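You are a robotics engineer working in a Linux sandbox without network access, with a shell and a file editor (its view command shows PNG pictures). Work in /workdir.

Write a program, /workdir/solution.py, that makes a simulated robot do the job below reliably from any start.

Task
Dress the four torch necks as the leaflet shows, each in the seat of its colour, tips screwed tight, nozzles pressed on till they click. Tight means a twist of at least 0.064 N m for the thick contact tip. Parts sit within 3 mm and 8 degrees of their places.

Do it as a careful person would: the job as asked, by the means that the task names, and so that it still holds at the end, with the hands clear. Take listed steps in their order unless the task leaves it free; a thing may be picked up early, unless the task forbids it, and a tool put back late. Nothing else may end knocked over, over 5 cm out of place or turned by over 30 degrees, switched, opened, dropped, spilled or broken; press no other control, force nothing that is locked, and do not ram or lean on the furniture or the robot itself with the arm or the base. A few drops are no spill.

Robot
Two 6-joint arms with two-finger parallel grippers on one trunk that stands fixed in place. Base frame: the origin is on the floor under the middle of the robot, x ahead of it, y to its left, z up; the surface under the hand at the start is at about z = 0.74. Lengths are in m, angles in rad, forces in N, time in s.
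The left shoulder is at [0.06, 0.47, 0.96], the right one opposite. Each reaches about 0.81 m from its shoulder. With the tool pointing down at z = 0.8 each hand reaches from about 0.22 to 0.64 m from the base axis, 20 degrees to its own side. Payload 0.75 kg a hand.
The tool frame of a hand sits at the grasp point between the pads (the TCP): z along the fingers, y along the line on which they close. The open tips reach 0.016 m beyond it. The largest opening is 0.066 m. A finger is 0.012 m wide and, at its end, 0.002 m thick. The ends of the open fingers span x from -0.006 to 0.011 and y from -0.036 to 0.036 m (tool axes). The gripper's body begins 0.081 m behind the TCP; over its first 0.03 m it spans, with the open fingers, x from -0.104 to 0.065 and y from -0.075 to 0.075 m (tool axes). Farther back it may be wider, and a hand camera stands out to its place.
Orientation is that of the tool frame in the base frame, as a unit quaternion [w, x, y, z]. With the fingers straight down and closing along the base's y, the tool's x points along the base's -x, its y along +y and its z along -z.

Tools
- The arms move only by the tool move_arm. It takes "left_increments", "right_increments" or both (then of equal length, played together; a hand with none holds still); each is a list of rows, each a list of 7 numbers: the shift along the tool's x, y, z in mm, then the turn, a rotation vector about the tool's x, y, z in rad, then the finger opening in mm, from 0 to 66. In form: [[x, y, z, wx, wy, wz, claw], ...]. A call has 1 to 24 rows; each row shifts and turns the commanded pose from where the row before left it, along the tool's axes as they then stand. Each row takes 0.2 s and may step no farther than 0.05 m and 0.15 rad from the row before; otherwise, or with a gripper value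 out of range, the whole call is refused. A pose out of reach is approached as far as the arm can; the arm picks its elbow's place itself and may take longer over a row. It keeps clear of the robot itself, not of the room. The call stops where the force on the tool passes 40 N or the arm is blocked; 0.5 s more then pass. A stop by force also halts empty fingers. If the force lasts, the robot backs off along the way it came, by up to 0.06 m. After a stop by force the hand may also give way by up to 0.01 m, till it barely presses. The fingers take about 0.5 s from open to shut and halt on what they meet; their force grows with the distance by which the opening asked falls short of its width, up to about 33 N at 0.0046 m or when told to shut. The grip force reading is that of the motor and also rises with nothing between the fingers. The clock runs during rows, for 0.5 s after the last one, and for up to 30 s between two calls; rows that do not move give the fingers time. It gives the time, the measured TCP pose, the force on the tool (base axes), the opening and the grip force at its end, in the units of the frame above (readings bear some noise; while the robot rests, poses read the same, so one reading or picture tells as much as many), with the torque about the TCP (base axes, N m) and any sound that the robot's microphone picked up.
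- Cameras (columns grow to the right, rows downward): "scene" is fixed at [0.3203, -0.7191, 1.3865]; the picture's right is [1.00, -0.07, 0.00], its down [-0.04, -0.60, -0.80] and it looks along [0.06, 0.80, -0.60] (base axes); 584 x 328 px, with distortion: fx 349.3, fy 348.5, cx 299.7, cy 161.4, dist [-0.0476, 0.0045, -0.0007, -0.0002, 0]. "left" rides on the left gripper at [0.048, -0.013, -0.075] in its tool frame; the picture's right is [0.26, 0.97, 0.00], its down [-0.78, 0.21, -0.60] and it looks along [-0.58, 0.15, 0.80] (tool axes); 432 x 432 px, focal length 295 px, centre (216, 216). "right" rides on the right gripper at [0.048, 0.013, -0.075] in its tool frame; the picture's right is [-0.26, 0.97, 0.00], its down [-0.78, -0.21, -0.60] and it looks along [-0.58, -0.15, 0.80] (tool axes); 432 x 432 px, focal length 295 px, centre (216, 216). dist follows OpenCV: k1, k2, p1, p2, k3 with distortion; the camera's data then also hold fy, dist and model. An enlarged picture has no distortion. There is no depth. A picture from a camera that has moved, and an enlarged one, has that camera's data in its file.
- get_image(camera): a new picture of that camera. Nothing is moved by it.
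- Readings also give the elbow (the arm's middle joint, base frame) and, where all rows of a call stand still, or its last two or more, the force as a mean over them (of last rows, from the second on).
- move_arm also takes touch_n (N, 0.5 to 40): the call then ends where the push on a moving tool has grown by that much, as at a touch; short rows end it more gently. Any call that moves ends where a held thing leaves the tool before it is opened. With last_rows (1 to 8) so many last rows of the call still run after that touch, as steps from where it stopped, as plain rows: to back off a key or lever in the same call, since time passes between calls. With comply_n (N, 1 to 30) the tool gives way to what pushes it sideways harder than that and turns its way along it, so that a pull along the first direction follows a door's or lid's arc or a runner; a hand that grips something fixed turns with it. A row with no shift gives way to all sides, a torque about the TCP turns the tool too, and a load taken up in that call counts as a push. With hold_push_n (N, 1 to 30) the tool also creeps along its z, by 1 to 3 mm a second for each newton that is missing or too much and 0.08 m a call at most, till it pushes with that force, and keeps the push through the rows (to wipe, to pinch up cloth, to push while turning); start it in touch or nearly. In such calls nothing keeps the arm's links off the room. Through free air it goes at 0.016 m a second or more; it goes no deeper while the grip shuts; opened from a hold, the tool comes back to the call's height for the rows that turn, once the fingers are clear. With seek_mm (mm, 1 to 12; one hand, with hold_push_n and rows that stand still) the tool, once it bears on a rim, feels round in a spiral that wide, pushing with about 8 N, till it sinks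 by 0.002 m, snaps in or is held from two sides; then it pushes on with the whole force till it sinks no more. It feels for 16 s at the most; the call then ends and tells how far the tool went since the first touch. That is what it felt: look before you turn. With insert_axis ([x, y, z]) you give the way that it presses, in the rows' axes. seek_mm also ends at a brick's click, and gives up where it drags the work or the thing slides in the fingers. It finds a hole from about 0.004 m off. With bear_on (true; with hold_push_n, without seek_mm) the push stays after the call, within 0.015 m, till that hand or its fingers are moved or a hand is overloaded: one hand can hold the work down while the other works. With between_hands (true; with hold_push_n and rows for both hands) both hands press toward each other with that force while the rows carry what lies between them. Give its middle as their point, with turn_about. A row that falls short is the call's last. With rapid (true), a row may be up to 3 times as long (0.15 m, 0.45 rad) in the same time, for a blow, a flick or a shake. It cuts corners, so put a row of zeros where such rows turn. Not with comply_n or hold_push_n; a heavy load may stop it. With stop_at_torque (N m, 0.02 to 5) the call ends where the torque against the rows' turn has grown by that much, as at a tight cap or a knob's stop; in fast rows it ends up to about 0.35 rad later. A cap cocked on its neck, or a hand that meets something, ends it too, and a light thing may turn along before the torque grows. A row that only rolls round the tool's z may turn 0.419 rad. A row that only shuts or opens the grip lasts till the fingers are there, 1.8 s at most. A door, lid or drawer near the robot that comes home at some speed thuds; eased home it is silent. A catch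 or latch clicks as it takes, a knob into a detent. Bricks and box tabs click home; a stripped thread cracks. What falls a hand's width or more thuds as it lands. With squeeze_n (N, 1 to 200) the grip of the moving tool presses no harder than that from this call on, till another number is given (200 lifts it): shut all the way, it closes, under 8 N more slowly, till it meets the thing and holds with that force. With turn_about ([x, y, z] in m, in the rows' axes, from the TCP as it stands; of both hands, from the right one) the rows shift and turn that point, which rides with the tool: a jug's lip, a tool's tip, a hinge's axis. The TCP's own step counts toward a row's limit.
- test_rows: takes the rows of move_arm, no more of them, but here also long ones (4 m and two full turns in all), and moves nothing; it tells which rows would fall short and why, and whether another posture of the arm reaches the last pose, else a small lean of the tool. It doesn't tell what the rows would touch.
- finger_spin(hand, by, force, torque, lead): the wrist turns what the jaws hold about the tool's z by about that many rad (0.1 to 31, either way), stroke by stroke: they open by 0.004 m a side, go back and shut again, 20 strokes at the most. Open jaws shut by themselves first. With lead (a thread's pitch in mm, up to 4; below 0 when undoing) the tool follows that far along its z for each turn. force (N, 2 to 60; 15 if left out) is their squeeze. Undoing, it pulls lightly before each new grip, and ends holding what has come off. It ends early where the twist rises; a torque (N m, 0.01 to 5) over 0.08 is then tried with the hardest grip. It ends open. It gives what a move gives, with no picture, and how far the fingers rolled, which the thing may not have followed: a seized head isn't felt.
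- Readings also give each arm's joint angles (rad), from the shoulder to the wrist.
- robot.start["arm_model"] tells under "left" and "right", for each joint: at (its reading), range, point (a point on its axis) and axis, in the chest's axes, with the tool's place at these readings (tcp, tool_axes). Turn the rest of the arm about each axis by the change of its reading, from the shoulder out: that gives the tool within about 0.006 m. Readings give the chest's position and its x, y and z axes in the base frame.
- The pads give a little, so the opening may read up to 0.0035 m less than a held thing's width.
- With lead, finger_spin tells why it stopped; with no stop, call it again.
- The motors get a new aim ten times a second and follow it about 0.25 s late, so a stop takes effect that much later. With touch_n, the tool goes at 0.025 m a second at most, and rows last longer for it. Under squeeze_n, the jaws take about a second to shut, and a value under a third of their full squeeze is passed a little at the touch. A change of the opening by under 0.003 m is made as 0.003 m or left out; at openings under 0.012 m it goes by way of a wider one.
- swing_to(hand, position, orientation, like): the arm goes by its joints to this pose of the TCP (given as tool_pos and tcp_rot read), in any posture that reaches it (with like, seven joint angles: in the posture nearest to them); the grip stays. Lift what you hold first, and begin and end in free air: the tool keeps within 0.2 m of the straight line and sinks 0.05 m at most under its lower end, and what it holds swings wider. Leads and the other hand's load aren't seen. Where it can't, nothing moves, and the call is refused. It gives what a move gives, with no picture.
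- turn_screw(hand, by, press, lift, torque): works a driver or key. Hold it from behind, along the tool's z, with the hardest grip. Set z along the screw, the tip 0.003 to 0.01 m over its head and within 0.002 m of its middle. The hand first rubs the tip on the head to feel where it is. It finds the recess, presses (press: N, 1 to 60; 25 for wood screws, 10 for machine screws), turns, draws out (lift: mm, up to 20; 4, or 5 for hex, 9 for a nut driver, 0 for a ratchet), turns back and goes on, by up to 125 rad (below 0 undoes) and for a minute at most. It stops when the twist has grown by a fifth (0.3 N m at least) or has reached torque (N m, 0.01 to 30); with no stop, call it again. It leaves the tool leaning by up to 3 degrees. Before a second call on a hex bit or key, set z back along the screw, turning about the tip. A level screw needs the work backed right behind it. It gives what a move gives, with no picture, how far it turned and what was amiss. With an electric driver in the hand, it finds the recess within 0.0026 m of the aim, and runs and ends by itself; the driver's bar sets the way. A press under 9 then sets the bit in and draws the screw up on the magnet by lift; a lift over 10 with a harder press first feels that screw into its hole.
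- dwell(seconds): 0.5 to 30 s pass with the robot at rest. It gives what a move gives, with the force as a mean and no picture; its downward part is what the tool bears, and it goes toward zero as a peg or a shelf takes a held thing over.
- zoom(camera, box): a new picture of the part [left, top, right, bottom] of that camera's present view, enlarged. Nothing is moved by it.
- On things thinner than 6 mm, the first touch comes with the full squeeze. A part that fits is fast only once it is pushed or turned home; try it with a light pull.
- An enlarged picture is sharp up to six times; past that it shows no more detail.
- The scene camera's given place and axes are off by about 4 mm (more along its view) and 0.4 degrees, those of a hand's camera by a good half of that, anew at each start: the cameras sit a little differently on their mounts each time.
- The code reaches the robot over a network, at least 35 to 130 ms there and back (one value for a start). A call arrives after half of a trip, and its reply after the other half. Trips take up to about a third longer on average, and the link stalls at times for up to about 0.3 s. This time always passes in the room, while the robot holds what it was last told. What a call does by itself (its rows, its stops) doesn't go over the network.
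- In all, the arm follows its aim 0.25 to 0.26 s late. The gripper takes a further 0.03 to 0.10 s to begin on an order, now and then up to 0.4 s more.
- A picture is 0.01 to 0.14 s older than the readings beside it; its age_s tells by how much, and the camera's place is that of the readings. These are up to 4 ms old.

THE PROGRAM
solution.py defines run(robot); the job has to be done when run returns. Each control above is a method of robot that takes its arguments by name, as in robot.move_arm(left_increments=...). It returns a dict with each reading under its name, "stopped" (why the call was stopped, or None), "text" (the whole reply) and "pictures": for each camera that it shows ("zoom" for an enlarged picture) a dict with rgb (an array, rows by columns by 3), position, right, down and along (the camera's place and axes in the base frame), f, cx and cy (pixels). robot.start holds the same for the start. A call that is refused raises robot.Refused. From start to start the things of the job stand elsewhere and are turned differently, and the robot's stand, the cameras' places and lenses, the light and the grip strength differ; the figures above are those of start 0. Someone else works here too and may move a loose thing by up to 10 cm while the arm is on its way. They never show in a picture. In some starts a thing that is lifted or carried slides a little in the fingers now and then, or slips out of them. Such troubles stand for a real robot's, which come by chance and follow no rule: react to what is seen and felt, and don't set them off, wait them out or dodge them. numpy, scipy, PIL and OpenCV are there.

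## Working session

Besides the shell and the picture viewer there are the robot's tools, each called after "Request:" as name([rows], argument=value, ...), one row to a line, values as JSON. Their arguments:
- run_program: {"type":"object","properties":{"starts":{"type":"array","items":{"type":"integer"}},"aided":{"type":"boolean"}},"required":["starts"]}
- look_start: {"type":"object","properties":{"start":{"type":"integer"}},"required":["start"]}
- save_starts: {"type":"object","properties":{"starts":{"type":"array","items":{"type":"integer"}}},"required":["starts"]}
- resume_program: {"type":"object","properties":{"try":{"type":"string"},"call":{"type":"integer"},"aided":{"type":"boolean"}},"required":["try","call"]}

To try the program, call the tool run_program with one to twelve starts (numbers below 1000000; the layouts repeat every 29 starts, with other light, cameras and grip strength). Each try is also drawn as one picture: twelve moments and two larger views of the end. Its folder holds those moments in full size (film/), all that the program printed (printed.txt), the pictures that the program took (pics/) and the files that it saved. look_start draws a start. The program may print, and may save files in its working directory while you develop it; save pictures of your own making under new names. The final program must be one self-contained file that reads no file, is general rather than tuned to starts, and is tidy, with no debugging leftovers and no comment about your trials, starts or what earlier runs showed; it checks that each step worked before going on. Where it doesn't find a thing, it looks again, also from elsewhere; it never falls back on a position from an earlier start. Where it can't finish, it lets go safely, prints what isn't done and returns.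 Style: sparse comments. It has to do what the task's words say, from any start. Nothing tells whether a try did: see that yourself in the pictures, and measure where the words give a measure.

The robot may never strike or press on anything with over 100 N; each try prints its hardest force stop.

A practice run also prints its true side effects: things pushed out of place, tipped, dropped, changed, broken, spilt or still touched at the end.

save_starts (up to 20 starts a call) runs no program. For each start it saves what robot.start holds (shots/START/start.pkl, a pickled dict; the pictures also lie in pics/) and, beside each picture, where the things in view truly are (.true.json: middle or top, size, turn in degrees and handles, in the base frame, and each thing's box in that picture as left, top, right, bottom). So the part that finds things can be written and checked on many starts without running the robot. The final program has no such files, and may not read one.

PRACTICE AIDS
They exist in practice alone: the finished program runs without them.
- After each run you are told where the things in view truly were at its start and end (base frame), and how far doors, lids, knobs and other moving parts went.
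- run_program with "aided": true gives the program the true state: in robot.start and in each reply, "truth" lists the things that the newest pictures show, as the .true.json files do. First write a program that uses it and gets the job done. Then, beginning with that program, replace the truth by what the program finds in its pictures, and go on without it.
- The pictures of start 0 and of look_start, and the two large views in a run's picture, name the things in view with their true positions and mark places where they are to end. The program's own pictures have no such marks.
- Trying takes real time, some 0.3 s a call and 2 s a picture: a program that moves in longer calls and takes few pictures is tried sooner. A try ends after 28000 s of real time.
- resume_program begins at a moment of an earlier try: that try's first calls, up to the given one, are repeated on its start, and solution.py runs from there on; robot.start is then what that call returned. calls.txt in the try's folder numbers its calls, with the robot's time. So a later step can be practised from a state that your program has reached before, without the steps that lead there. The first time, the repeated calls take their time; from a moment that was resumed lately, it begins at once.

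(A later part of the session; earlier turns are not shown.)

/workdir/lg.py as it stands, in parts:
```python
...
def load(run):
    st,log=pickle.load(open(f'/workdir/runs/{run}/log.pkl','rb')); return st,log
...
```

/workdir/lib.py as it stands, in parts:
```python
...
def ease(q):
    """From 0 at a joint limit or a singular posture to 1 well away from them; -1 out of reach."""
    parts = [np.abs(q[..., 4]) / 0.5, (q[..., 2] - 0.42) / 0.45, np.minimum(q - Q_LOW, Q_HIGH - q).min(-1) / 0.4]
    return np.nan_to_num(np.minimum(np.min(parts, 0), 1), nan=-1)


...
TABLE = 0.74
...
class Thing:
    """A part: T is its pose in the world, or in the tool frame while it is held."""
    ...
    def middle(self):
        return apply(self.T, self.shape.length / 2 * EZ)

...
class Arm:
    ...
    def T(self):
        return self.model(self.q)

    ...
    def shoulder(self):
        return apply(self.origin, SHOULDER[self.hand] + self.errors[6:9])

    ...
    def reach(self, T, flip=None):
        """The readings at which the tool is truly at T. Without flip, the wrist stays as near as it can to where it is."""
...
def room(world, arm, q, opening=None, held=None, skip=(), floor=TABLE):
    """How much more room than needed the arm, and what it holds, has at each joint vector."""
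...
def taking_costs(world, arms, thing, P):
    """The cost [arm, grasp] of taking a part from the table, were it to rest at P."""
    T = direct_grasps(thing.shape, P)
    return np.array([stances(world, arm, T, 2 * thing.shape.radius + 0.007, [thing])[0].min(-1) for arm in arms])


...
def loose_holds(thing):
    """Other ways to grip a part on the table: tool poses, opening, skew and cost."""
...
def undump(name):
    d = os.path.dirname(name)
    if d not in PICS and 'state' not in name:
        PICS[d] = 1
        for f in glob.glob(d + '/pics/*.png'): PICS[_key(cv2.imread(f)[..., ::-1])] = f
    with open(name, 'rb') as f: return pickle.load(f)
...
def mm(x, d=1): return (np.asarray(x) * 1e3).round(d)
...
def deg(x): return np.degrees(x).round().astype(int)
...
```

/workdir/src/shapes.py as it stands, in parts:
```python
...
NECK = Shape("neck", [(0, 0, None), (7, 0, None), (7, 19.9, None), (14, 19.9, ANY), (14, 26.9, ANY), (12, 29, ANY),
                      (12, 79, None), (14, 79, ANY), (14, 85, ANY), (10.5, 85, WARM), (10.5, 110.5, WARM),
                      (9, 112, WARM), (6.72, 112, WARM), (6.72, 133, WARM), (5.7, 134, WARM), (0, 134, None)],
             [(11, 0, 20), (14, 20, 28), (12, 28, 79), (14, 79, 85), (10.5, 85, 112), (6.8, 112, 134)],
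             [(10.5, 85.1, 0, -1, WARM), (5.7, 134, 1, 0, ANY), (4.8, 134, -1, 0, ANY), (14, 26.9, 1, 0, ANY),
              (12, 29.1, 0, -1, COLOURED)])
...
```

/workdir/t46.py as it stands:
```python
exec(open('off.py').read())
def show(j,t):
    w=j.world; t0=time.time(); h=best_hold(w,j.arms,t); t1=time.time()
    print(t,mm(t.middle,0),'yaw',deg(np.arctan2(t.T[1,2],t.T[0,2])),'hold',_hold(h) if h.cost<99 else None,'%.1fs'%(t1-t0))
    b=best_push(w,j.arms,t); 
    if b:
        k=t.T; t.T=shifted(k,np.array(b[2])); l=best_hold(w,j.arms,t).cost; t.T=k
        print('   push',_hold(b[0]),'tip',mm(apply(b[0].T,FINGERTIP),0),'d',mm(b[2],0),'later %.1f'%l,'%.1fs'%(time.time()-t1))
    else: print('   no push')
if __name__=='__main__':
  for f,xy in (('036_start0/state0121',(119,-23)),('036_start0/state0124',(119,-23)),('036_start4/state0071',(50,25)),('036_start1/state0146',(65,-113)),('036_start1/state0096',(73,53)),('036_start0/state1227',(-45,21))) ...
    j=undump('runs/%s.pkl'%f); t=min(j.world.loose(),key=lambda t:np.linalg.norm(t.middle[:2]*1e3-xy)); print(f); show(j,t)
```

```bash
cd /workdir && cat src/bench.py src/parts.py | cut -c1-190
```

```text
def fixture_costs(view):
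    """Model points of the yellow tip rest and of the labels, each with a map of the distance to its colour."""
    r, g, b = np.moveaxis(view.rgb, -1, 0)
    top = view.rgb.max(-1) + 10
    yellow = (np.minimum(r, g) - b) / top > 0.4
    label = ((b - r) / top > 0.25) | (((r - g) / top > 0.4) & ((g - b) / top < 0.12)) | ((g - np.maximum(r, b)) / top > 0.18)
    rest = [(-0.115 + x, y, TIP_REST[1, 2]) for x in (-0.01, 0.01) for y in np.linspace(-0.09, 0.09, 14)]
    labels = [c + (x, y, 0) for c in LABELS for x in (-0.003, 0.003) for y in (-0.014, 0, 0.014)]
    around = [c + (x, y, 0) for c in LABELS for x, y in ((0.018, 0.015), (0.018, -0.015), (0, 0.036))]
    out = []
    for X, mask in ((rest, yellow), (labels, label), (around, ~(label | yellow))):
        d = np.minimum(cv2.distanceTransform((~mask).astype(np.uint8), cv2.DIST_L2, 3), 12)
        d[view.blocked > 0] = 7
        out.append((np.array(X), d))
    return out


def mismatch(view, costs, R, p):
    """The mean colour distance, in pixels, for each of many moves of the fixtures."""
    total = 0
    for X, d in costs:
        uv = view.project(np.einsum("kij,nj->kni", R, X) + p[:, None])
        total = total + np.where(view.free(uv, False), view.sample(d, uv), 7).sum(1)
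    return total / sum(len(X) for X, _ in costs)


def search_fixtures(view):
    """The pose of the fixtures in the frame of the view, and the mismatch."""
    costs, best = fixture_costs(view), (None, np.inf)
    centre = view.on_plane(np.array([[view.w / 2, view.h / 2.5]]), TABLE)[0] * (1, 1, 0)
    grid = np.arange(-0.36, 0.361, 0.009)
    p = centre + np.stack(np.meshgrid(grid, grid, [0]), -1).reshape(-1, 3)
    for yaw in np.arange(-0.6, 0.61, 0.06):
        c = mismatch(view, costs, np.broadcast_to(rz(yaw), (len(p), 3, 3)), p)
        if c.min() < best[1]:
            best = pose(rz(yaw), p[c.argmin()]), c.min()
    return best


def turn_to_fixtures(view, span):
    """Turns the camera until the colours of the fixtures lie where the model has them."""
    costs, eye, w = fixture_costs(view), view.T[:3, 3], np.zeros(3)
    for span, n in ((span, 15), (span / 7, 7)):
        g = np.linspace(-span, span, n)
        W = w + np.stack(np.meshgrid(g, g, g), -1).reshape(-1, 3)
        R = Rotation.from_rotvec(W).as_matrix()
        w = W[(mismatch(view, costs, R, eye - R @ eye) + 15 * (W ** 2).sum(1)).argmin()]
    view.T = pose(rot(-w) @ view.T[:3, :3], eye)


def fit_fixtures(view, hidden, reaches, spread):
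    """Fits the camera's pose to the fixtures' edges; gives the information, or None where the fit is poor."""
    start, x = view.T, np.zeros(6)
    E = fixture_edges(start[:3, 3])
    E = E[~hidden(E[:, :3], start[:3, 3])]
    for reach in reaches:
        i, uv, n = view.find_edges(E, reach, nudged(start, x))
        if len(i) < 40:
            return None
        x, r, H = solve(lambda y: ((view.project(E[i, :3], nudged(start, y)) - uv) * n).sum(1),
                        x, spread, 0, max(0.5, reach / 3), 3)
    view.quality = (np.abs(r) < 0.7).sum(), np.mean(np.abs(r) < 0.7)
    if view.quality[0] < 60 or view.quality[1] < 0.55:
        return None
    view.T = nudged(start, x)
    return H


def fit_shape(shape, sights, place, spread, reaches, extra=None):
    """Fits place(x) to the part's edges. A sight is a view, its camera's pose and a test for hidden points.

    Reaches are in mm. Gives the pose, the share of edge points found where expected, and their number.
    """
    x, share, count = np.zeros(len(spread)), 0, 0
    for reach in reaches:
        found, T, count = [], place(x), 0
        for view, camera, hidden in sights:
            eye = camera[:3, 3]
            pixel = np.linalg.norm(apply(T, shape.length / 2 * EZ) - eye) / view.f[0]
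            E = shape.edges(apply(inv(T), eye), max(0.001, 1.5 * pixel))
            if extra:
                E = np.vstack([E, extra(apply(inv(T), eye))])
            W = moved(T, E)
            seen = view.free(view.project(W[:, :3], camera), hidden is None)
            if hidden:
                seen &= ~hidden(W[:, :3], eye)
            i, uv, n = view.find_edges(W[seen], max(1.5, 1e-3 * reach / pixel), camera, False)
            found.append((view, camera, E[seen][i, :3], uv, n, max(0.6 * pixel, 2e-4, 3e-4 * reach) / pixel))
            count += seen.sum()
        if sum(len(f[2]) for f in found) < 8:
            return T, 0, count

        def residuals(y):
            P = place(y)
            return np.concatenate([((v.project(apply(P, X), c) - uv) * n).sum(1) / s for v, c, X, uv, n, s in found])
        x, r, _ = solve(residuals, x, spread, 0, 1, 3)
        share = (np.abs(r) < 1.3).sum() / count
    return place(x), share, count


def fit_on_table(shape, T, sights, reaches=(4, 2, 1, 0.5), rolled=True):
    """Fits a part's place and turn, with its height and lean kept; a lying one is tried from several starts."""
    middle, upright = apply(T, shape.length / 2 * EZ), abs(T[2, 2]) > 0.8
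    pivot = apply(T, 0.056 * EZ) if shape is NOZZLE else middle

    def fit(along, aside, yaw):
        def place(x):
            return pose(rz(yaw + x[2]), pivot + (x[0], x[1], 0) + along * T[:3, 2] + aside * np.cross(EZ, T[:3, 2])) @ shifted(T, -pivot)
        return fit_shape(shape, sights, place, [0.006, 0.006, 1e-6 if upright else 0.3], reaches)
    starts = [(0, 0, 0), (-0.006, 0, 0), (0.006, 0, 0), (0, 0, -0.2), (0, 0, 0.2), (0, 0, -0.4), (0, 0, 0.4)]
    starts += [(0, aside, 0) for aside in (-0.006, 0.006, -0.012, 0.012)] * rolled
    return max((fit(*start) for start in starts[:1 if upright else None]), key=lambda f: f[1])


def foot_edges(eye):
    """The outline of a neck's foot, a box with rounded edges."""
    E = box_outline((-0.0059, -0.0079, 0.001), (0.0059, 0.0079, 0.019), eye, WARM, (18, 22, 20))
    E = E[E[:, 2] < 0.0185]
    out = np.cross(E[:, 3:6], E[:, :3] - eye)
    E[:, 6:9] = out / np.linalg.norm(out, axis=1)[:, None] * np.sign((out * E[:, 6:9]).sum(1))[:, None]
    E[:, :3] += 0.001 * E[:, 6:9]
    return E[~behind_post(E[:, :3], eye, (0, 0), 0.0146, 0.0196, 0.027)]


def fit_in_hand(shape, T, views, reaches, spread=0.004, extra=None):
    """Fits a held part's pose in the tool frame; the pads keep it near their middle plane."""
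    sights = [(v, v.arm.mount, lambda X, eye, v=v: behind_fingers(X, eye, v.opening)) for v in views]
    pivot = apply(T, np.clip(apply(inv(T), 0.008 * EZ)[2], 0, shape.length) * EZ)
    across = unit(np.cross(T[:3, 2], EY))

    def place(x):
        R = rot(x[3] * EY) @ rot(x[4] * across) @ rot(x[5] * T[:3, 2])
        return pose(p=pivot + x[:3]) @ pose(R) @ shifted(T, -pivot)
    return fit_shape(shape, sights, place, [spread, 0.001, spread, 25 * spread, 0.04, 0.2 if extra else 1e-6], reaches, extra)


class Stack:
    """The upper end of a neck with what is on it, to be fitted as one."""

    length = 0.24

    def __init__(self, parts):
        self.parts = [(t.shape, pose(p=LEVELS[t.shape][2] * EZ)) for t in parts]

    def edges(self, eye, pitch):
        E = []
        for shape, T in self.parts:
            own = moved(T, shape.edges(eye - T[:3, 3], pitch))
            hidden = [other.covers(P, own[:, :3], eye) for other, P in self.parts if other is not shape]
            E.append(own[~np.any(hidden + [own[:, 2] < 0.078], 0)])
        return np.vstack(E)


class Socket:
    """The mouth of an empty seat and its label, in the frame of a neck that stands in it."""

    length = 2 * FOOT

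    @staticmethod
    def edges(eye, pitch):
        mouth, label = FOOT * EZ, LABELS[0] - SEATS[0] + FOOT * EZ
        return np.vstack([rect_edge(mouth, 0.0075, 0.0097, DARK, 14, 16), rect_edge(label, 0.0076, 0.0201, DARK, 6, 16),
                          rect_edge(label, 0.0057, 0.0182, BRIGHT, 6, 16)])


def fit_shifted(shape, T, sights, spread, reaches=(3, 1.5, 0.8, 0.5)):
    return fit_shape(shape, sights, lambda x: shifted(T, x), spread, reaches)


def find_foot(T, view):
    """Turns a held neck about its length until its foot matches the picture."""
    def match(P):
        E = moved(P, foot_edges(apply(inv(P), view.arm.mount[:3, 3])))
        i, uv, n = view.find_edges(E, 5, view.arm.mount, False)
        return np.exp(-((view.project(E[i, :3], view.arm.mount) - uv) * n).sum(1) ** 2 / 18).sum() / len(E)
    return max(T @ pose(rz(np.arange(0, np.pi, 0.07))), key=match)


def sight(world, view, skip=()):
    """A view with its camera's pose and a test for the points of the world that it cannot show."""
    tool, held = view.T @ inv(view.arm.mount), view.arm.held

    def hidden(X, eye):
        out = world.hidden(X, eye, skip) | behind_fingers(apply(inv(tool), X), apply(inv(tool), eye), view.opening)
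        return out | held.shape.covers(tool @ held.T, X, eye) if held else out
    return view, view.T, hidden
```

```bash
cd /workdir && cat > t51.py <<'E'
exec(open('t46.py').read().split("if __name__")[0])
import glob
for st in (1,13,12,6,7,16,3,4):
    f=sorted(glob.glob('runs/037_start%d/state*.pkl'%st))[-1]
    j=undump(f); w=j.world
    print('==',st, 'shoulders', [mm(a.shoulder[:2],0) for a in j.arms], 'leaflet',mm(w.leaflet.T[:2,3],0),deg(np.arctan2(w.leaflet.T[1,0],w.leaflet.T[0,0])),np.round(w.leaflet.span,2))
    loose=w.loose()
    w.things=loose+[Thing(NECK,s.T,s) for s in w.seats]
    for t in loose:
        if taking_costs(w,j.arms,t,t.T).min()>1.3: show(j,t)
E
time python t51.py; grep -n "RAIL\|HOLDER\|SEATS\|POCKETS\|WORK_AREA\|NEIGHBOURS\|TIP_REST" src/shapes.py | head -20
```

```text
== 1 shoulders [array([-459.,  503.]), array([-476., -441.])] leaflet [167.  63.] -9 [-0.23  0.2 ]
nozzle [-79.  -5. 754.] yaw -75 hold right cost 1.6 tilt 0 az 125 op 39 skew 0.3 q [ 46  61  47   0  75 -81] 0.9s
   push right cost 1.3 tilt 26 az 45 op 0 skew 0.0 q [49 42 85 -3 30  5] tip [-92.  -8. 764.] d [12.  3.  0.] later 0.6 12.9s
nozzle [ -26. -184.  754.] yaw 153 hold right cost 0.5 tilt 17 az 63 op 34 skew 0.0 q [25 41 89 18 40 37] 0.8s
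   push right cost 0.5 tilt 34 az -30 op 0 skew 0.0 q [ 47  43  92 -48  50  20] tip [ -59. -167.  744.] d [ 22. -11.   0.] later 0.1 14.5s
tip [ 24. 222. 746.] yaw 179 hold None 0.1s
   no push
== 13 shoulders [array([-477.,  453.]), array([-477., -491.])] leaflet [163.   7.] -4 [-0.19  0.23]
nozzle [-62. -20. 754.] yaw 104 hold left cost 0.9 tilt 32 az -46 op 34 skew 0.0 q [-49  52  70   3  29  27] 0.8s
   no push
nozzle [-51. -85. 754.] yaw 91 hold None 0.7s
   no push
diffuser [ 86. -17. 750.] yaw 0 hold None 0.1s
   no push
tip [-50.  79. 746.] yaw 61 hold left cost 1.9 tilt 49 az 21 op 30 skew -0.7 q [ -57   56   73   60   61 -117] 0.2s
   push right cost 1.5 tilt 43 az 45 op 0 skew 0.0 q [ 55  63  54 -18  25  -6] tip [-45.  66. 748.] d [-22.  12.   0.] later 0.2 5.5s
== 12 shoulders [array([-468.,  451.]), array([-468., -494.])] leaflet [110. -45.] -2 [-0.28  0.15]
nozzle [ -16. -217.  754.] yaw -48 hold right cost 0.7 tilt 0 az -68 op 39 skew -0.3 q [33 49 72 -2 60 97] 0.7s
   push right cost 1.0 tilt 52 az 15 op 0 skew 0.0 q [ 41  39 117  37 -30  39] tip [ -39. -215.  747.] d [9. 8. 0.] later 0.1 11.4s
nozzle [-63. -97. 754.] yaw 76 hold right cost 0.5 tilt 27 az 39 op 34 skew 0.0 q [ 46  43  88 -10  22 -30] 0.9s
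   push left cost 0.9 tilt 34 az -45 op 0 skew 0.0 q [-53  55  67  11  24 136] tip [-54. -59. 747.] d [ -6. -24.   0.] later 0.2 10.4s
nozzle [ -22. -260.  754.] yaw 131 hold right cost 0.5 tilt 0 az -49 op 34 skew 0.0 q [25 47 77 -2 58 70] 0.7s
   push right cost 0.6 tilt 52 az 0 op 0 skew 0.0 q [ 46  40 114  67 -36 -65] tip [ -46. -232.  749.] d [ 16. -19.   0.] later 0.0 15.8s
tip [ -22. -160.  746.] yaw 50 hold None 0.1s
   push right cost 1.0 tilt 43 az -15 op 0 skew 0.0 q [ 51  47  89 -65  45 141] tip [ -34. -162.  748.] d [ 9. -8.  0.] later 0.8 4.8s
== 6 shoulders [array([-463.,  352.]), array([-471., -591.])] leaflet [179.  76.] 4 [-0.22  0.21]
nozzle [-61. -77. 754.] yaw 89 hold left cost 1.0 tilt 18 az -18 op 34 skew 0.0 q [ -51   52   67   15   46 -148] 0.8s
   push left cost 0.7 tilt 26 az -60 op 0 skew 0.0 q [-42  43  89 -18  24 154] tip [-61. -39. 745.] d [ -0. -12.   0.] later 1.0 13.2s
== 7 shoulders [array([-463.,  452.]), array([-460., -492.])] leaflet [156.  69.] -4 [-0.24  0.18]
nozzle [ -34. -168.  754.] yaw 134 hold right cost 0.6 tilt 17 az 44 op 34 skew 0.0 q [36 41 88  4 32 77] 0.7s
   push right cost 0.8 tilt 43 az 0 op 0 skew 0.0 q [ 54  42  99 -75  33  86] tip [ -60. -141.  748.] d [ 28. -29.   0.] later 0.1 11.2s
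== 16 shoulders [array([-407.,  403.]), array([-427., -542.])] leaflet [166.  45.] -4 [-0.19  0.24]
tip [-66. -70. 746.] yaw 61 hold right cost 0.6 tilt 38 az 61 op 18 skew 0.0 q [ 51  46  89  40  14 -47] 0.2s
   push left cost 0.9 tilt 52 az -30 op 0 skew 0.0 q [-60  45 100 -63 -28  41] tip [-56. -51. 749.] d [ -6. -11.   0.] later 0.4 13.4s
== 3 shoulders [array([-468.,  451.]), array([-451., -488.])] leaflet [180.  -3.] 5 [-0.19  0.24]
== 4 shoulders [array([-405.,  599.]), array([-417., -338.])] leaflet [173.  -8.] 9 [-0.13  0.3 ]
5:RAIL_TOP = 0.7715
6:RAIL = np.array([(-0.035, -0.145, TABLE), (0.035, 0.145, RAIL_TOP)])
7:TIP_REST = np.array([(-0.1289, -0.0949, TABLE), (-0.1011, 0.0949, 0.7516)])
8:HOLDER = np.array([(-0.1997, 0.2176, TABLE), (0.0797, 0.2725, 0.7628)])
9:RAIL_LUGS = np.array([(-0.012, -0.167, TABLE), (0.012, 0.167, 0.749)])
10:NEIGHBOURS = [np.array([(-0.3, -1, TABLE), (0.6, -0.44, 0.88)]), np.array([(-0.3, 0.46, TABLE), (0.6, 1, 0.85)])]
11:WORK_AREA = np.array([(-0.279, -0.357), (0.29, 0.42)])
13:POCKETS = np.array([(0.07 * i - 0.165, 0.245, 0.7436) for i in range(4)])
14:SEATS = np.array([(0, 0.072 * (1.5 - i), RAIL_TOP) for i in range(4)])
15:LABELS = SEATS + (-0.0254, 0, 0.0006)
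20:    E = [box_outline(*TIP_REST, eye, COLOURED, (6, 24, 3)), box_outline(*HOLDER, eye, DARK, (24, 6, 3), False),
21:         rect_edge((0, 0, RAIL_TOP), *RAIL[1, :2], ANY, 8, 20)]
24:              rect_edge(SEATS[i], 0.0075, 0.0097, DARK, 4, 4),
25:              circle_edge(np.array((-0.115, 0.048 * (1.5 - i), TIP_REST[1, 2])), 0.004, DARK, 10)]
real	2m13.978s
user	2m17.183s
sys	0m3.090s
```

```bash
cd /workdir && cat src/kin.py | sed -n 1,153p; ls runs/037_start13/; ls runs/037_start13/pics | head -5; ls runs/ | grep -v start
```

```text
import collections
import contextlib
import copy
import functools
import itertools

import numpy as np
import cv2
from scipy.optimize import linear_sum_assignment
from scipy.spatial import ConvexHull
from scipy.spatial.transform import Rotation

HANDS = ("left", "right")
SIGN = {"left": np.array([-1, 1, 1, -1, 1, -1.0]), "right": np.ones(6)}
SHOULDER = {"left": np.array([0.06, 0.47, 0.96]), "right": np.array([0.06, -0.47, 0.96])}
Q_LOW = np.array([-3.05, -1.81, 0.04, -3.05, -1.83, -3.05])
Q_HIGH = np.array([3.05, 1.22, 3.10, 3.05, 2.19, 3.05])
ELBOW_X, UPPER, FORE, HAND = 0.0595, 0.3, 0.3, 0.1998
EX, EY, EZ = np.eye(3)


def unit(v):
    return np.asarray(v, float) / np.linalg.norm(v, axis=-1, keepdims=True)


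def rot(v):
    return cv2.Rodrigues(np.asarray(v, float))[0]


def turn(a, i, j):
    R = np.zeros(np.shape(a) + (3, 3))
    R[..., i, i] = R[..., j, j] = np.cos(a)
    R[..., j, i] = np.sin(a)
    R[..., i, j] = -R[..., j, i]
    R[..., 3 - i - j, 3 - i - j] = 1
    return R


def rx(a):
    return turn(a, 1, 2)


def ry(a):
    return turn(a, 2, 0)


def rz(a):
    return turn(a, 0, 1)


def rotvec(R):
    return Rotation.from_matrix(R).as_rotvec()


def wrap(a, period=2 * np.pi):
    return (a + period / 2) % period - period / 2


def pose(R=np.eye(3), p=(0, 0, 0)):
    T = np.zeros(np.broadcast_shapes(np.shape(R)[:-2], np.shape(p)[:-1]) + (4, 4))
    T[..., :3, :3], T[..., :3, 3], T[..., 3, 3] = R, p, 1
    return T


def inv(T):
    R = np.swapaxes(T[..., :3, :3], -1, -2)
    return pose(R, -(R @ T[..., :3, 3:])[..., 0])


def apply(T, X):
    X = np.asarray(X, float)
    p = T[..., :3, 3]
    return X @ np.swapaxes(T[..., :3, :3], -1, -2) + (p if X.ndim == 1 else p[..., None, :])


def shifted(T, d):
    return pose(T[..., :3, :3], T[..., :3, 3] + d)


def backed(T, d):
    return shifted(T, -d * T[..., :3, 2])


def nudged(T, x):
    """T turned about its own origin by x[3:] and shifted by x[:3], in the outer axes."""
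    return pose(rot(x[3:6]) @ T[:3, :3], T[:3, 3] + x[:3])


def offset(A, B):
    """The nudge that takes pose A to pose B."""
    R = B[..., :3, :3] @ np.swapaxes(A[..., :3, :3], -1, -2)
    return np.concatenate([B[..., :3, 3] - A[..., :3, 3], rotvec(R)], -1)


def chain(hand, q):
    """Elbow, wrist, the axes of the six joints and the tool's pose."""
    q = np.moveaxis(np.asarray(q, float), -1, 0)
    base = rz(q[0])
    elbow = SHOULDER[hand] + base @ ry(q[1]) @ (ELBOW_X, 0, UPPER)
    fore = base @ ry(q[1] + q[2])
    wrist = elbow + fore[..., 2] * FORE
    rolled = fore @ rz(q[3])
    R = rolled @ ry(q[4]) @ rz(q[5])
    axes = base[..., 2], base[..., 1], base[..., 1], fore[..., 2], rolled[..., 1], R[..., 2]
    return elbow, wrist, axes, pose(R, wrist + R[..., 2] * HAND)


def fk(hand, q):
    return chain(hand, q)[3]


def jacobian(hand, q, point=(0, 0, 0)):
    """How a point of the tool moves with each joint."""
    elbow, wrist, axes, T = chain(hand, q)
    return np.cross(axes, apply(T, point) - np.array([SHOULDER[hand]] * 2 + [elbow] + [wrist] * 3)).T


def gravity_torques(hand, q):
    elbow, wrist, axes, T = chain(hand, q)
    upper, fore, tool = elbow - SHOULDER[hand], wrist - elbow, T[..., :3, :3] @ (-0.008, 0, 0.09)
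    moments = {4: 0.75 * tool, 2: 0.75 * tool + 1.175 * fore, 1: 0.75 * tool + 1.175 * fore + 2.03 * upper}
    out = np.zeros(np.shape(q))
    for j, m in moments.items():
        out[..., j] = 9.81 * (m[..., 0] * axes[j][..., 1] - m[..., 1] * axes[j][..., 0])
    return out


def ik(hand, T, flip):
    """Joints for a tool pose, with the wrist bent one way (flip = 1) or the other (-1); NaN beyond the arm's length."""
    w = T[..., :3, 3] - T[..., :3, 2] * HAND - SHOULDER[hand]
    a, lean = np.hypot(ELBOW_X, UPPER), np.arctan2(ELBOW_X, UPPER)
    c = ((w ** 2).sum(-1) - a * a - FORE ** 2) / (2 * a * FORE)
    bend = np.arccos(np.where(np.abs(c) < 1, c, np.nan))
    q0, q2 = np.arctan2(w[..., 1], w[..., 0]), bend + lean
    q1 = np.arctan2(np.hypot(w[..., 0], w[..., 1]), w[..., 2]) - np.arctan2(FORE * np.sin(bend), a + FORE * np.cos(bend)) - lean
    W = ry(-q1 - q2) @ rz(-q0) @ T[..., :3, :3]
    return np.stack([q0, q1, q2, np.arctan2(flip * W[..., 1, 2], flip * W[..., 0, 2]), flip * np.arccos(np.clip(W[..., 2, 2], -1, 1)),
                     np.arctan2(flip * W[..., 2, 1], -flip * W[..., 2, 0])], -1)


def ease(q):
    """From 0 at a joint limit or a singular posture to 1 well away from them; -1 out of reach."""
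    parts = [np.abs(q[..., 4]) / 0.5, (q[..., 2] - 0.42) / 0.45, np.minimum(q - Q_LOW, Q_HIGH - q).min(-1) / 0.4]
    return np.nan_to_num(np.minimum(np.min(parts, 0), 1), nan=-1)


def aim(azimuth, tilt, roll=0.0):
    """Tool axes: fingers down, leaned by tilt toward the azimuth, then rolled about their own length."""
    return rz(azimuth) @ ry(np.pi - tilt) @ rz(roll)


def combinations(*values):
    return [g.ravel() for g in np.meshgrid(*values, indexing="ij")]
calls.txt
f0080_table98.jpg
f0080_table98.pkl
f0089_hand.jpg
f0089_hand.pkl
f0103_table98.jpg
f0103_table98.pkl
f0106_table59.jpg
f0106_table59.pkl
f0118_hand.jpg
f0118_hand.pkl
f0131_table82.jpg
f0131_table82.pkl
film
film.png
moves.txt
notes.txt
pics
printed.txt
solution.py
state0076.pkl
state0103.pkl
state0131.pkl
views.pkl
000_left.json
000_left.png
000_right.json
000_right.png
000_scene.json
```

```bash
cd /workdir && grep -v sight runs/037_start13/notes.txt | cut -c1-330 | head -30; ls shots | head -40; grep -n "def gripper_shell" -A32 src/*.py | cut -d- -f3- | cut -c1-170; grep -n "FINGER" src/shapes.py src/parts.py src/view.py | head
```

```text
#6 10 mount left 2 0.9720670391061452 [ 0.8  0.5  0.2  0.8  2.1 -1.3]
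#31 55 mount left 11 0.9638671875 [ 0.7  0.4  0.2 -0.2  2.5 -2.2]
#45 76 mount right 2 0.9949238578680203 [ 0.4  0.5 -0.4 -2.7 -0.5  2.8]
#68 116 mount right 11 0.9755620723362659 [ 0.5  0.5 -0.4 -2.9 -1.4  2.6]
#76 124 SURVEY [('r', -173, -57), ('r', -158, 363), ('r', -114, 169), ('r', 96, 61), ('n', -62, -20), ('n', -83, -155), ('n', -51, -85), ('n', 124, -183), ('d', 86, -17), ('d', 81, -253), ('d', 9, -237), ('d', -229, 54), ('t', -50, 79), ('t', -165, -175), ('t', -206, 122), ('t', -225, -30)] leaflet [163.   7.]
#76 124 TAKE ring [ 96.  61. 745.] left cost 1.3 tilt 39 az -39 op 36 skew 0.0 q [-33  63  52  -9  31  -2]
#80 144   table ring 0.99/146 [ 0.7 -0.5 -0. ]
#88 152   width 28.5
#88 152 SETDOWN ring
#89 152   hand ring 0.95/120 [ -0.3  -0.3  -0.3   2.1 -18.5  -1.6] 
#100 166   sink [-1.5 -0.4 -0.5] F [-0.8, -1.5, 4.5] op 0.0285
#100 166   letgo [-174.   68.  740.] err [-1.6 -0.4 -0.5] op 0.0285 clicks 0
#103 169   table ring 0.98/157 [-2.9  2.4 -0. ]
#103 169 TAKE nozzle [ 124. -183.  754.] right cost 0.6 tilt 39 az 5 op 34 skew 0.0 q [ 32  60  59 -34  34  66]
#106 178   table nozzle 0.60/244 [ 5.   0.6 -3.8]
#117 190   width 26.7
#117 190 SETDOWN nozzle
#118 190   hand nozzle 0.58/212 [ -0.5   0.    1.9   7.3 -55.8   9.8] 
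#127 202   sink [-0.8 -1.4 -1. ] F [-2.4, -2.7, 1.0] op 0.0267
#127 202   letgo [-140. -230.  754.] err [-0.5 -1.1 -1.1] op 0.0267 clicks 0
#129 204 INSPECT nozzle [-114. -252.  754.]
#131 208   table nozzle 0.83/252 [-6.   3.8 -3.4]
#131 208 RECOVER
#132 215 END [('n', -62, -20, inf), ('n', -51, -85, inf), ('d', 86, -17, inf), ('t', -50, 79, inf)] 16
0
1
10
11
12
13
14
15
16
17
18
19
2
3
4
5
6
7
8
9
src/shapes.py:162:def gripper_shell(hand, opening):
    """Points on the gripper in the tool frame, and the room that each is to keep."""
    finger = FINGER_SHELL + opening / 2 * EY
    P = np.vstack([finger, finger * (1, -1, 1), BODY_SHELL * (1, 1 if hand == "right" else -1, 1)])
    return P, np.clip(0.03 * (0.016 - P[:, 2]), 0, 0.003)


def behind_fingers(X, eye, opening, margin=0.0006):
    hidden = np.zeros(len(X), bool)
    for side in (-1, 1):
        a, b = (P * (1, side, 1) - opening / 2 * EY for P in (eye, X))
        start = FINGER_PLANES[:, :3] @ a + FINGER_PLANES[:, 3] - margin
        slope = (b - a) @ FINGER_PLANES[:, :3].T
        t = -start / np.where(np.abs(slope) < 1e-12, 1e-12, slope)
        hidden |= np.where(slope < 0, t, 0).max(1) < np.where(slope >= 0, t, 1).min(1)
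    return hidden
src/shapes.py:116:FINGER = 1e-3 * np.array([(16, -1.6, 8.4, 0, 2.2), (-20, -14, 17, 3.4, 18.5), (-38, -25, 27, 5.2, 27), (-52, -29, 30, 6.5, 28),
src/shapes.py:123:def finger_corners(opening, side, sections=FINGER):
src/shapes.py:149:        x0, x1, y0, y1 = (np.interp(-z, -FINGER[:, 0], FINGER[:, k]) for k in (1, 2, 3, 4))
src/shapes.py:157:FINGER_SHELL = finger_shell()
src/shapes.py:158:FINGER_PLANES = ConvexHull(finger_corners(0, 1)).equations
src/shapes.py:164:    finger = FINGER_SHELL + opening / 2 * EY
src/shapes.py:173:        start = FINGER_PLANES[:, :3] @ a + FINGER_PLANES[:, 3] - margin
src/shapes.py:174:        slope = (b - a) @ FINGER_PLANES[:, :3].T
```

```bash
cd /workdir && sed -n 110,161p src/shapes.py | cut -c1-200; ls shots/13 shots/13/pics; python - <<'E'
import json
d=json.load(open('/workdir/shots/13/pics/000_scene.true.json'))
print(str(d)[:1800])
E
```

```text
                    (6, 26.7, WARM), (3.5, 34.5, WARM), (0, 34.5, None)], [(4, 0, 8.5), (6, 8.5, 28), (5, 28, 34.5)])
NOZZLE = Shape("nozzle", [(11.7, 0, None), (14, 0, ANY), (14, 46, WARM), (10, 67, WARM), (7.5, 67, None), (10.9, 46, None),
                          (10.9, 0.8, None)], [(14, 0, 52), (12.4, 52, 67)], [(14, 46, 0, -1, WARM)])


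# A finger's cross-sections in the tool frame: z, the range of x, the range of y beyond half the opening.
FINGER = 1e-3 * np.array([(16, -1.6, 8.4, 0, 2.2), (-20, -14, 17, 3.4, 18.5), (-38, -25, 27, 5.2, 27), (-52, -29, 30, 6.5, 28),
                          (-70, -21, 21, 7, 28)])
# Boxes of the right gripper's body: slide, camera, bracket, wrist.
BODY = 1e-3 * np.array([[(-25, -76, -100), (25, 76, -70)], [(25, 0, -92), (62, 27, -68)],
                        [(-105, -26, -130), (-25, 26, -81)], [(-36, -32, -215), (28, 32, -100)]])


def finger_corners(opening, side, sections=FINGER):
    return np.array([(x, side * (opening / 2 + y), z) for z, x0, x1, y0, y1 in sections for x in (x0, x1) for y in (y0, y1)])


def finger_edges(opening):
    E = []
    for s in (-1, 1):
        a, b, c, d, e = 1e-3 * np.array([(8, 0, 16.1), (-1.2, 0, 16.1), (-21.1, 5.4, -40), (8.9, 3.4, 14), (16, 17.5, -20)]) \
            * (1, s, 1) + (0, s * opening / 2, 0)
        E += [line_edge(a, b, (0, -s, 1), DARK, 8), line_edge(b, c, (-1, -s, 0), DARK, 24),
              line_edge(d, e, (1, 0.3 * s, 0.5), DARK, 18)]
    return np.vstack(E)


def grid(*ranges):
    """Points on the faces of a box, given as (from, to, largest step) for each axis."""
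    axes = [np.linspace(a, b, int(np.ceil(abs(b - a) / step)) + 1) for a, b, step in ranges]
    P = np.stack(np.meshgrid(*axes, indexing="ij"), -1)
    skin = np.ones(P.shape[:3], bool)
    skin[1:-1, 1:-1, 1:-1] = False
    return P[skin]


def finger_shell():
    P = []
    for z in 1e-3 * np.array([16, 13, 9, 5, 0, -6, -13, -20, -28, -36, -44, -52, -61]):
        x0, x1, y0, y1 = (np.interp(-z, -FINGER[:, 0], FINGER[:, k]) for k in (1, 2, 3, 4))
        x0, x1 = min(x0, -0.004), max(x1, 0.011)
        step = 0.0052 if z > -0.001 else 0.011
        xs, ys = np.linspace(x0, x1, int((x1 - x0) / step) + 2), np.linspace(y0, y1, int((y1 - y0) / step) + 2)
        P += [(x, y, z) for x in xs for y in ys if x in (x0, x1) or y in (y0, y1)]
    return np.array(P)


FINGER_SHELL = finger_shell()
FINGER_PLANES = ConvexHull(finger_corners(0, 1)).equations
BODY_SHELL = np.vstack([grid(*[(a, b, 0.024 if lo[2] < -0.2 else 0.014) for a, b in zip(lo, hi)]) for lo, hi in BODY])


shots/13:
pics
start.pkl

shots/13/pics:
000_left.json
000_left.png
000_left.true.json
000_right.json
000_right.png
000_right.true.json
000_scene.json
000_scene.png
000_scene.true.json
{'time_s': 0.0, 'things': [{'name': 'white torch neck', 'centre': [0.5, 0.265, 0.811], 'size': [0.028, 0.028, 0.134], 'yaw': -70.0, 'tilt': 0, 'foot_top_z': [0.744, 0.878], 'box': [234, 132, 243, 147]}, {'name': 'insulator ring', 'centre': [0.366, 0.383, 0.745], 'size': [0.03, 0.03, 0.01], 'yaw': 33.0, 'tilt': 0, 'foot_top_z': [0.74, 0.75], 'box': [197, 178, 207, 188]}, {'name': 'gas diffuser', 'centre': [0.611, 0.003, 0.749], 'size': [0.02, 0.02, 0.019], 'yaw': -115.0, 'tilt': 0, 'foot_top_z': [0.74, 0.759], 'box': [313, 112, 319, 120]}, {'name': 'blue torch neck', 'centre': [0.36, 0.265, 0.811], 'size': [0.028, 0.028, 0.134],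 'yaw': -125.0, 'tilt': 0, 'foot_top_z': [0.744, 0.878], 'box': [230, 167, 241, 187]}, {'name': 'insulator ring', 'centre': [0.41, 0.19, 0.745], 'size': [0.03, 0.03, 0.01], 'yaw': -10.0, 'tilt': 0, 'foot_top_z': [0.74, 0.75], 'box': [256, 166, 266, 175]}, {'name': 'gas diffuser', 'centre': [0.296, 0.074, 0.749], 'size': [0.02, 0.02, 0.019], 'yaw': -64.0, 'tilt': 0, 'foot_top_z': [0.74, 0.759], 'box': [293, 199, 300, 206]}, {'name': 'red torch neck', 'centre': [0.57, 0.265, 0.811], 'size': [0.028, 0.028, 0.134], 'yaw': -30.0, 'tilt': 0, 'foot_top_z': [0.744, 0.878], 'box': [233, 107, 244, 128]}, {'name': 'insulator ring', 'centre': [0.62, 0.082, 0.745], 'size': [0.03, 0.03, 0.01], 'yaw': -18.0, 'tilt': 0, 'foot_top_z': [0.74, 0.75], 'box': [289, 110, 298, 119]}, {'name': 'gas diffuser', 'centre': [0.534, -0.216, 0.749], 'size': [0.02, 0.02, 0.019], 'yaw': -92.0, 'tilt': 0, 'foot_top_z': [0.74, 0.759]}, {'name': 'green torch neck', 'centre': [0.43, 0.265, 0.811], 'size': [0.028, 0.028, 0.134], 'yaw': -90.0, 'tilt': 0, 'foot_top_z': [0.744, 0.878], 'box': [231, 147, 243, 166]}, {'name': 'insulator ring', 'centre': [0.352, -0.037, 0.745], 'size': [0.0
```

View /workdir/runs/037_start13/film.png

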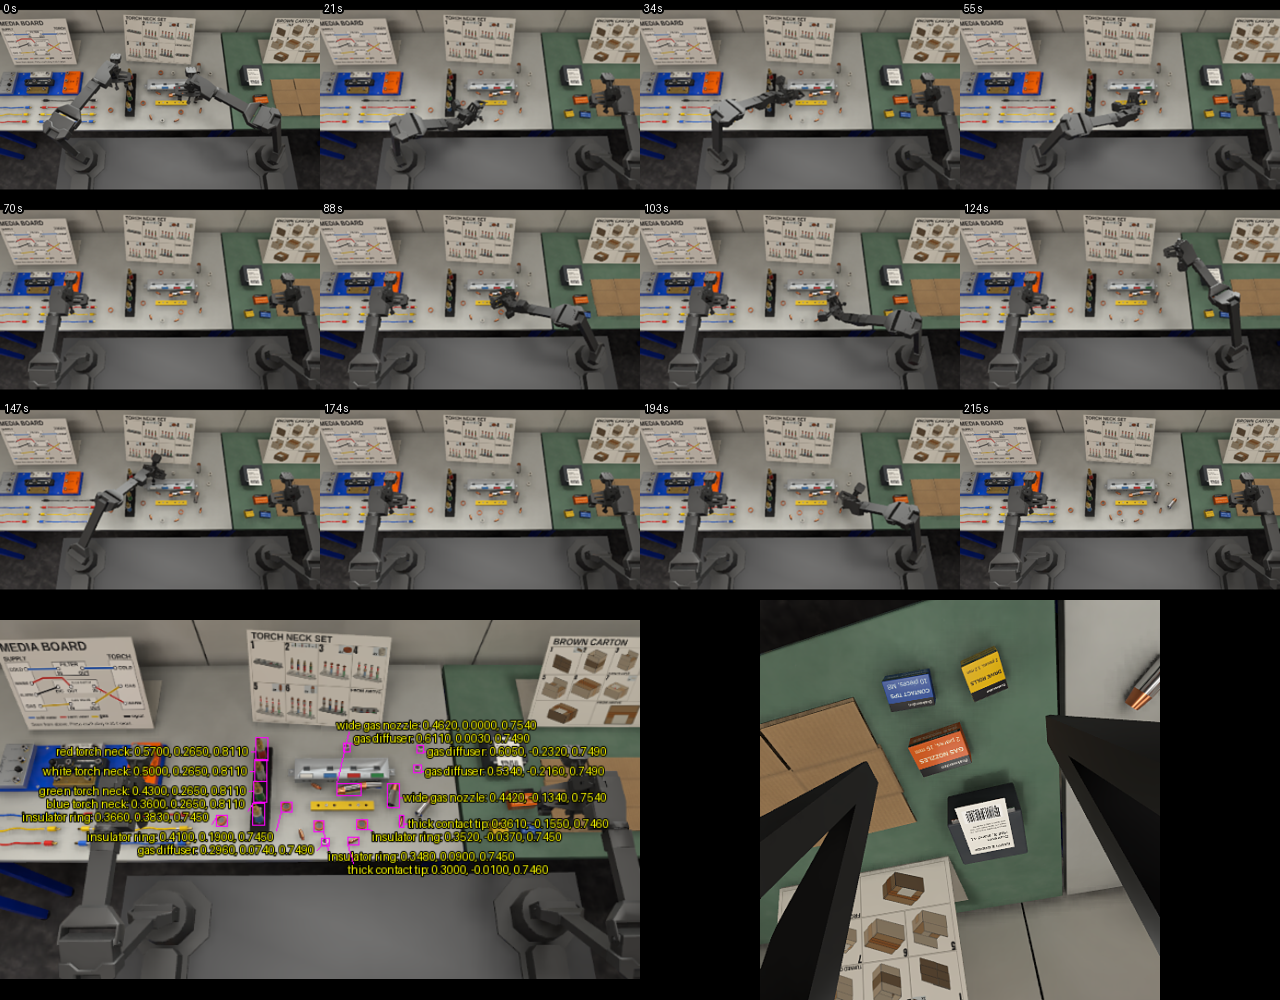

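```bash
cd /workdir && cat > t52.py <<'E'
exec(open('t46.py').read().split("if __name__")[0])
j=undump('runs/037_start13/state0131.pkl'); w=j.world
t=min(w.loose(),key=lambda t:np.linalg.norm(t.middle[:2]*1e3-(86,-17)))
for arm in j.arms:
  print(arm.hand, arm.errors.round(4))
  for T,op,skew,extra in loose_holds(t):
    for flip in (1,-1):
        q=arm.reach(T,flip); e=ease(q); ok=np.isfinite(q).all(1)
        i=np.flatnonzero(ok&(q[:,1]<1.3))
        r=room(w,arm,q[i],op,None,[t],TABLE-0.008)
        tilt=np.degrees(np.arccos(-T[i,2,2]))
        sc=np.minimum(r/0.003,(1.22-q[i,1])/0.03)
        for k in np.argsort(-sc)[:2]:
            print(flip,'op',op,'tilt %.0f'%tilt[k],'q',deg(q[i[k]]),'q1 %.3f ease %.2f room %.1f'%(q[i[k],1],e[i[k]],1e3*r[k]),'xaxis z %.2f'%T[i[k],2,0])
E
python t52.py
```

```text
left [-0.0003  0.005  -0.0012  0.0091 -0.0623  0.0284 -0.0204  0.0164 -0.0011  0.0017 -0.0095 -0.0075 -0.0003  0.0001  0.0004  0.0006 -0.0018  0.0001  0.0001  0.0002  0.    ]
1 op 0.0262 tilt 44 q [-40  71  36   3  33 -18] q1 1.233 ease -0.03 room 3.5 xaxis z -0.68
1 op 0.0262 tilt 44 q [-39  71  36  -6  33  16] q1 1.233 ease -0.03 room -0.6 xaxis z -0.68
-1 op 0.0262 tilt 44 q [ -40   71   36 -177  -26  162] q1 1.233 ease -0.08 room 3.5 xaxis z -0.68
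-1 op 0.0262 tilt 44 q [ -39   71   36  174  -26 -164] q1 1.233 ease -0.03 room -0.6 xaxis z -0.68
1 op 0.0262 tilt 44 q [-40  71  35   3  33 -18] q1 1.245 ease -0.06 room 1.5 xaxis z -0.68
1 op 0.0262 tilt 44 q [-39  71  35  -6  33  16] q1 1.245 ease -0.06 room -2.5 xaxis z -0.68
-1 op 0.0262 tilt 44 q [ -40   71   35 -177  -26  162] q1 1.245 ease -0.08 room 1.5 xaxis z -0.68
-1 op 0.0262 tilt 44 q [ -39   71   35  174  -26 -164] q1 1.245 ease -0.06 room -2.5 xaxis z -0.68
right [ 0.0001  0.0033 -0.0034  0.0167 -0.0577 -0.0131 -0.0189 -0.0188  0.0021 -0.0031  0.0024  0.0029 -0.      0.     -0.0004 -0.0011 -0.0014 -0.      0.      0.0003  0.0003]
1 op 0.0262 tilt 44 q [ 40  72  33   4  34 -15] q1 1.261 ease -0.10 room -0.5 xaxis z -0.68
1 op 0.0262 tilt 44 q [41 72 33 -5 34 17] q1 1.261 ease -0.10 room 3.5 xaxis z -0.68
-1 op 0.0262 tilt 44 q [  40   72   33 -176  -28  165] q1 1.261 ease -0.10 room -0.6 xaxis z -0.68
-1 op 0.0262 tilt 44 q [  41   72   33  175  -28 -163] q1 1.261 ease -0.10 room 3.5 xaxis z -0.68
1 op 0.0262 tilt 44 q [ 40  73  32   4  35 -15] q1 1.274 ease -0.13 room -2.5 xaxis z -0.68
1 op 0.0262 tilt 44 q [41 73 32 -5 35 17] q1 1.274 ease -0.14 room 1.5 xaxis z -0.68
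-1 op 0.0262 tilt 44 q [  40   73   32 -176  -28  165] q1 1.274 ease -0.13 room -2.5 xaxis z -0.68
-1 op 0.0262 tilt 44 q [  41   73   32  175  -28 -163] q1 1.274 ease -0.14 room 1.5 xaxis z -0.68
```

```bash
cd /workdir && python - <<'E'
import json,glob,pickle,numpy as np
s=pickle.load(open('shots/13/start.pkl','rb'))
for jn in s['arm_model']['right']['joints'] if isinstance(s['arm_model']['right'],dict) and 'joints' in s['arm_model']['right'] else [s['arm_model']['right']]: print(jn)
rows=[]
for st in range(20):
    seen={}
    for f in glob.glob('shots/%d/pics/*.true.json'%st):
        for t in json.load(open(f))['things']:
            seen[(t['name'],tuple(t['centre']))]=t
    for (n,c),t in seen.items():
        if 'neck' in n or not any(k in n for k in ('ring','diffuser','tip','nozzle')): continue
        d=min(np.hypot(c[0]-.06,c[1]-y) for y in (.47,-.47))
        rows.append((round(d,3),st,n,c,t['yaw']))
rows.sort(reverse=True)
for r in rows[:16]: print(r)
print(len(rows))
E
```

```text
{'at': [0.95435, 0.51033, 0.0, 1.09554, 0.00122, 1.55998, 0.94789], 'range': [[-3.05433, 3.05433], [-1.81514, 1.22173], [0.0, 0.0], [0.03491, 3.10669], [-3.05433, 3.05433], [-1.8326, 2.19911], [-3.05433, 3.05433]], 'point': [[0.06, -0.47, -0.048], [0.06, -0.47, 0.0], [0.06, -0.47, 0.0], [0.1748, -0.308, 0.2327], [0.2903, -0.1449, 0.2257], [0.3481, -0.0634, 0.2222], [0.3465, -0.0654, 0.1174]], 'axis': [[0.0, 0.0, 1.0], [-0.8159, 0.5781, 0.0], [0.0, 0.0, 0.0], [-0.8159, 0.5781, 0.0], [0.5778, 0.8154, -0.0351], [-0.8159, 0.5782, 0.0013], [-0.015, -0.019, -0.9997]], 'slides': [False, False, False, False, False, False, False], 'tcp': [0.3452, -0.0672, 0.0225], 'tool_axes': [[-0.9999, -0.0054, 0.0144], [-0.0057, 0.9998, -0.0189], [-0.0142, -0.019, -0.9997]]}
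(np.float64(0.722), 13, 'gas diffuser', (0.611, 0.003, 0.749), -115.0)
(np.float64(0.714), 7, 'gas diffuser', (0.608, -0.012, 0.749), 127.0)
(np.float64(0.707), 7, 'wide gas nozzle', (0.737, -0.266, 0.754), 20.0)
(np.float64(0.707), 6, 'thick contact tip', (0.633, -0.056, 0.746), 73.0)
(np.float64(0.699), 1, 'insulator ring', (0.597, 0.022, 0.745), -170.0)
(np.float64(0.696), 6, 'gas diffuser', (0.599, 0.029, 0.749), 113.0)
(np.float64(0.693), 11, 'insulator ring', (0.619, -0.06, 0.745), 138.0)
(np.float64(0.693), 0, 'thick contact tip', (0.647, -0.102, 0.746), -142.0)
(np.float64(0.681), 13, 'insulator ring', (0.62, 0.082, 0.745), -18.0)
(np.float64(0.681), 1, 'insulator ring', (0.618, -0.08, 0.745), 0.0)
(np.float64(0.68), 6, 'insulator ring', (0.617, 0.08, 0.745), -116.0)
(np.float64(0.674), 3, 'insulator ring', (0.64, 0.127, 0.745), 4.0)
(np.float64(0.671), 5, 'wide gas nozzle', (0.558, 0.02, 0.754), 23.0)
(np.float64(0.669), 10, 'wide gas nozzle', (0.577, -0.045, 0.754), 30.0)
(np.float64(0.669), 1, 'gas diffuser', (0.697, -0.266, 0.749), 134.0)
(np.float64(0.667), 8, 'gas diffuser', (0.594, 0.071, 0.749), -110.0)
240
```

```bash
cd /workdir && grep -v sight runs/037_start1/notes.txt | cut -c1-250 | tail -42 | grep -v "  hand\|  sink\|letgo"; ls runs/037_start1/f*jpg
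```

```text
#103 178   table ring 0.94/127 [-0.1  0.3  0. ]
#113 188   width 28.6
#113 188 SETDOWN ring
#126 204   table ring 0.95/172 [-0.9  0.3  0. ]
#126 204 TAKE nozzle [  64. -113.  754.] right cost 2.0 tilt 24 az 81 op 39 skew 0.3 q [23 63 46 23 63 63]
#130 216   table nozzle 0.90/206 [-2.7 -0.6 59. ]
#141 227   width 26.7
#141 227 SETDOWN nozzle
#153 242 INSPECT nozzle [-114. -312.  754.]
#155 243   table nozzle 0.82/252 [  -0.5    6.5 -101.5]
#155 243 INSPECT tip [ 82. 187. 746.]
#158 249   table tip 0.96/105 [ 0.  -0.5 21.8]
#158 249   table tip 0.57/105 [-0.3  0.4 31.7]
#158 249 TAKE tip [ 82. 187. 746.] left cost 2.3 tilt 33 az 24 op 18 skew 0.0 q [-41  63  51  39  55 -81]
#160 254   table tip 0.00/99 [0. 0. 0.]
#160 254 !! SETBACK the tip is not where it was seen < lose refit reach_for take relocate
#160 254   width 28.6
#160 254 RECOVER
#178 280 SURVEY [('r', -173, -242), ('r', -215, 68), ('r', -215, -92), ('r', -71, 108), ('n', -79, -5), ('n', -114, -309), ('n', -26, -184), ('n', -182, 124), ('d', 173, -236), ('d', -85, -251), ('d', -248, -322), ('d', -139, -137), ('t', -181, 311),
#178 280 INSPECT tip [  8. 209. 746.]
#181 292   table tip 0.61/105 [ -1.    2.1 -27.4]
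#181 292   table tip 0.50/105 [ -0.9   1.3 -37.8]
#181 292 DRAG tip [  7. 210. 746.] left cost 1.9 tilt 43 az 45 op 0 skew 0.0 q [-50  56  70  51  66 -59] from [-19. 211. 747.] to [ -4. 210. 747.]
#183 304   table tip 0.69/97 [  0.1   0.5 -10. ]
#208 339 SURVEY [('r', -173, -242), ('r', -215, 68), ('r', -215, -92), ('r', -71, 108), ('n', -79, -5), ('n', -114, -309), ('n', -182, 124), ('n', -26, -184), ('d', 173, -236), ('d', -85, -251), ('d', -248, -322), ('d', -139, -137), ('t', -181, 311),
#208 339 INSPECT tip [ 17. 210. 746.]
#211 350   table tip 0.89/105 [  0.2   0.3 -47.7]
#211 350   table tip 0.71/28 [-1.8 11.4 20.8]
#211 350 DRAG tip [ 17. 210. 746.] left cost 3.0 tilt 52 az 30 op 0 skew 0.0 q [-51  54  81  69  57 -64] from [ -4. 211. 747.] to [ 11. 210. 747.]
#213 367   table tip 0.71/95 [-0.4 -0.2 18.8]
#239 404 SURVEY [('r', -173, -242), ('r', -215, 68), ('r', -71, 108), ('r', -215, -92), ('n', -114, -309), ('n', -79, -5), ('n', -26, -184), ('n', -182, 124), ('d', -85, -251), ('d', 173, -236), ('d', -139, -137), ('d', -248, -322), ('t', -181, 311),
#239 404 INSPECT tip [ 29. 209. 746.]
#242 416   table tip 0.68/28 [-0.2 13.   1.5]
#242 416   table tip 0.70/27 [ -4.8  12.9 -14.4]
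#242 416 RECOVER
#243 431 END [('n', -79, -5, inf), ('n', -26, -184, 2.2), ('t', 24, 222, inf)] 16
runs/037_start1/f0079_table97.jpg
runs/037_start1/f0088_hand.jpg
runs/037_start1/f0100_table98.jpg
runs/037_start1/f0103_table93.jpg
runs/037_start1/f0114_hand.jpg
runs/037_start1/f0126_table95.jpg
runs/037_start1/f0130_table90.jpg
runs/037_start1/f0142_hand.jpg
runs/037_start1/f0155_table82.jpg
runs/037_start1/f0158_table57.jpg
runs/037_start1/f0158_table96.jpg
runs/037_start1/f0160_table0.jpg
runs/037_start1/f0181_table50.jpg
runs/037_start1/f0181_table60.jpg
runs/037_start1/f0183_table69.jpg
runs/037_start1/f0211_table71.jpg
runs/037_start1/f0211_table88.jpg
runs/037_start1/f0213_table70.jpg
runs/037_start1/f0242_table67.jpg
runs/037_start1/f0242_table70.jpg
```

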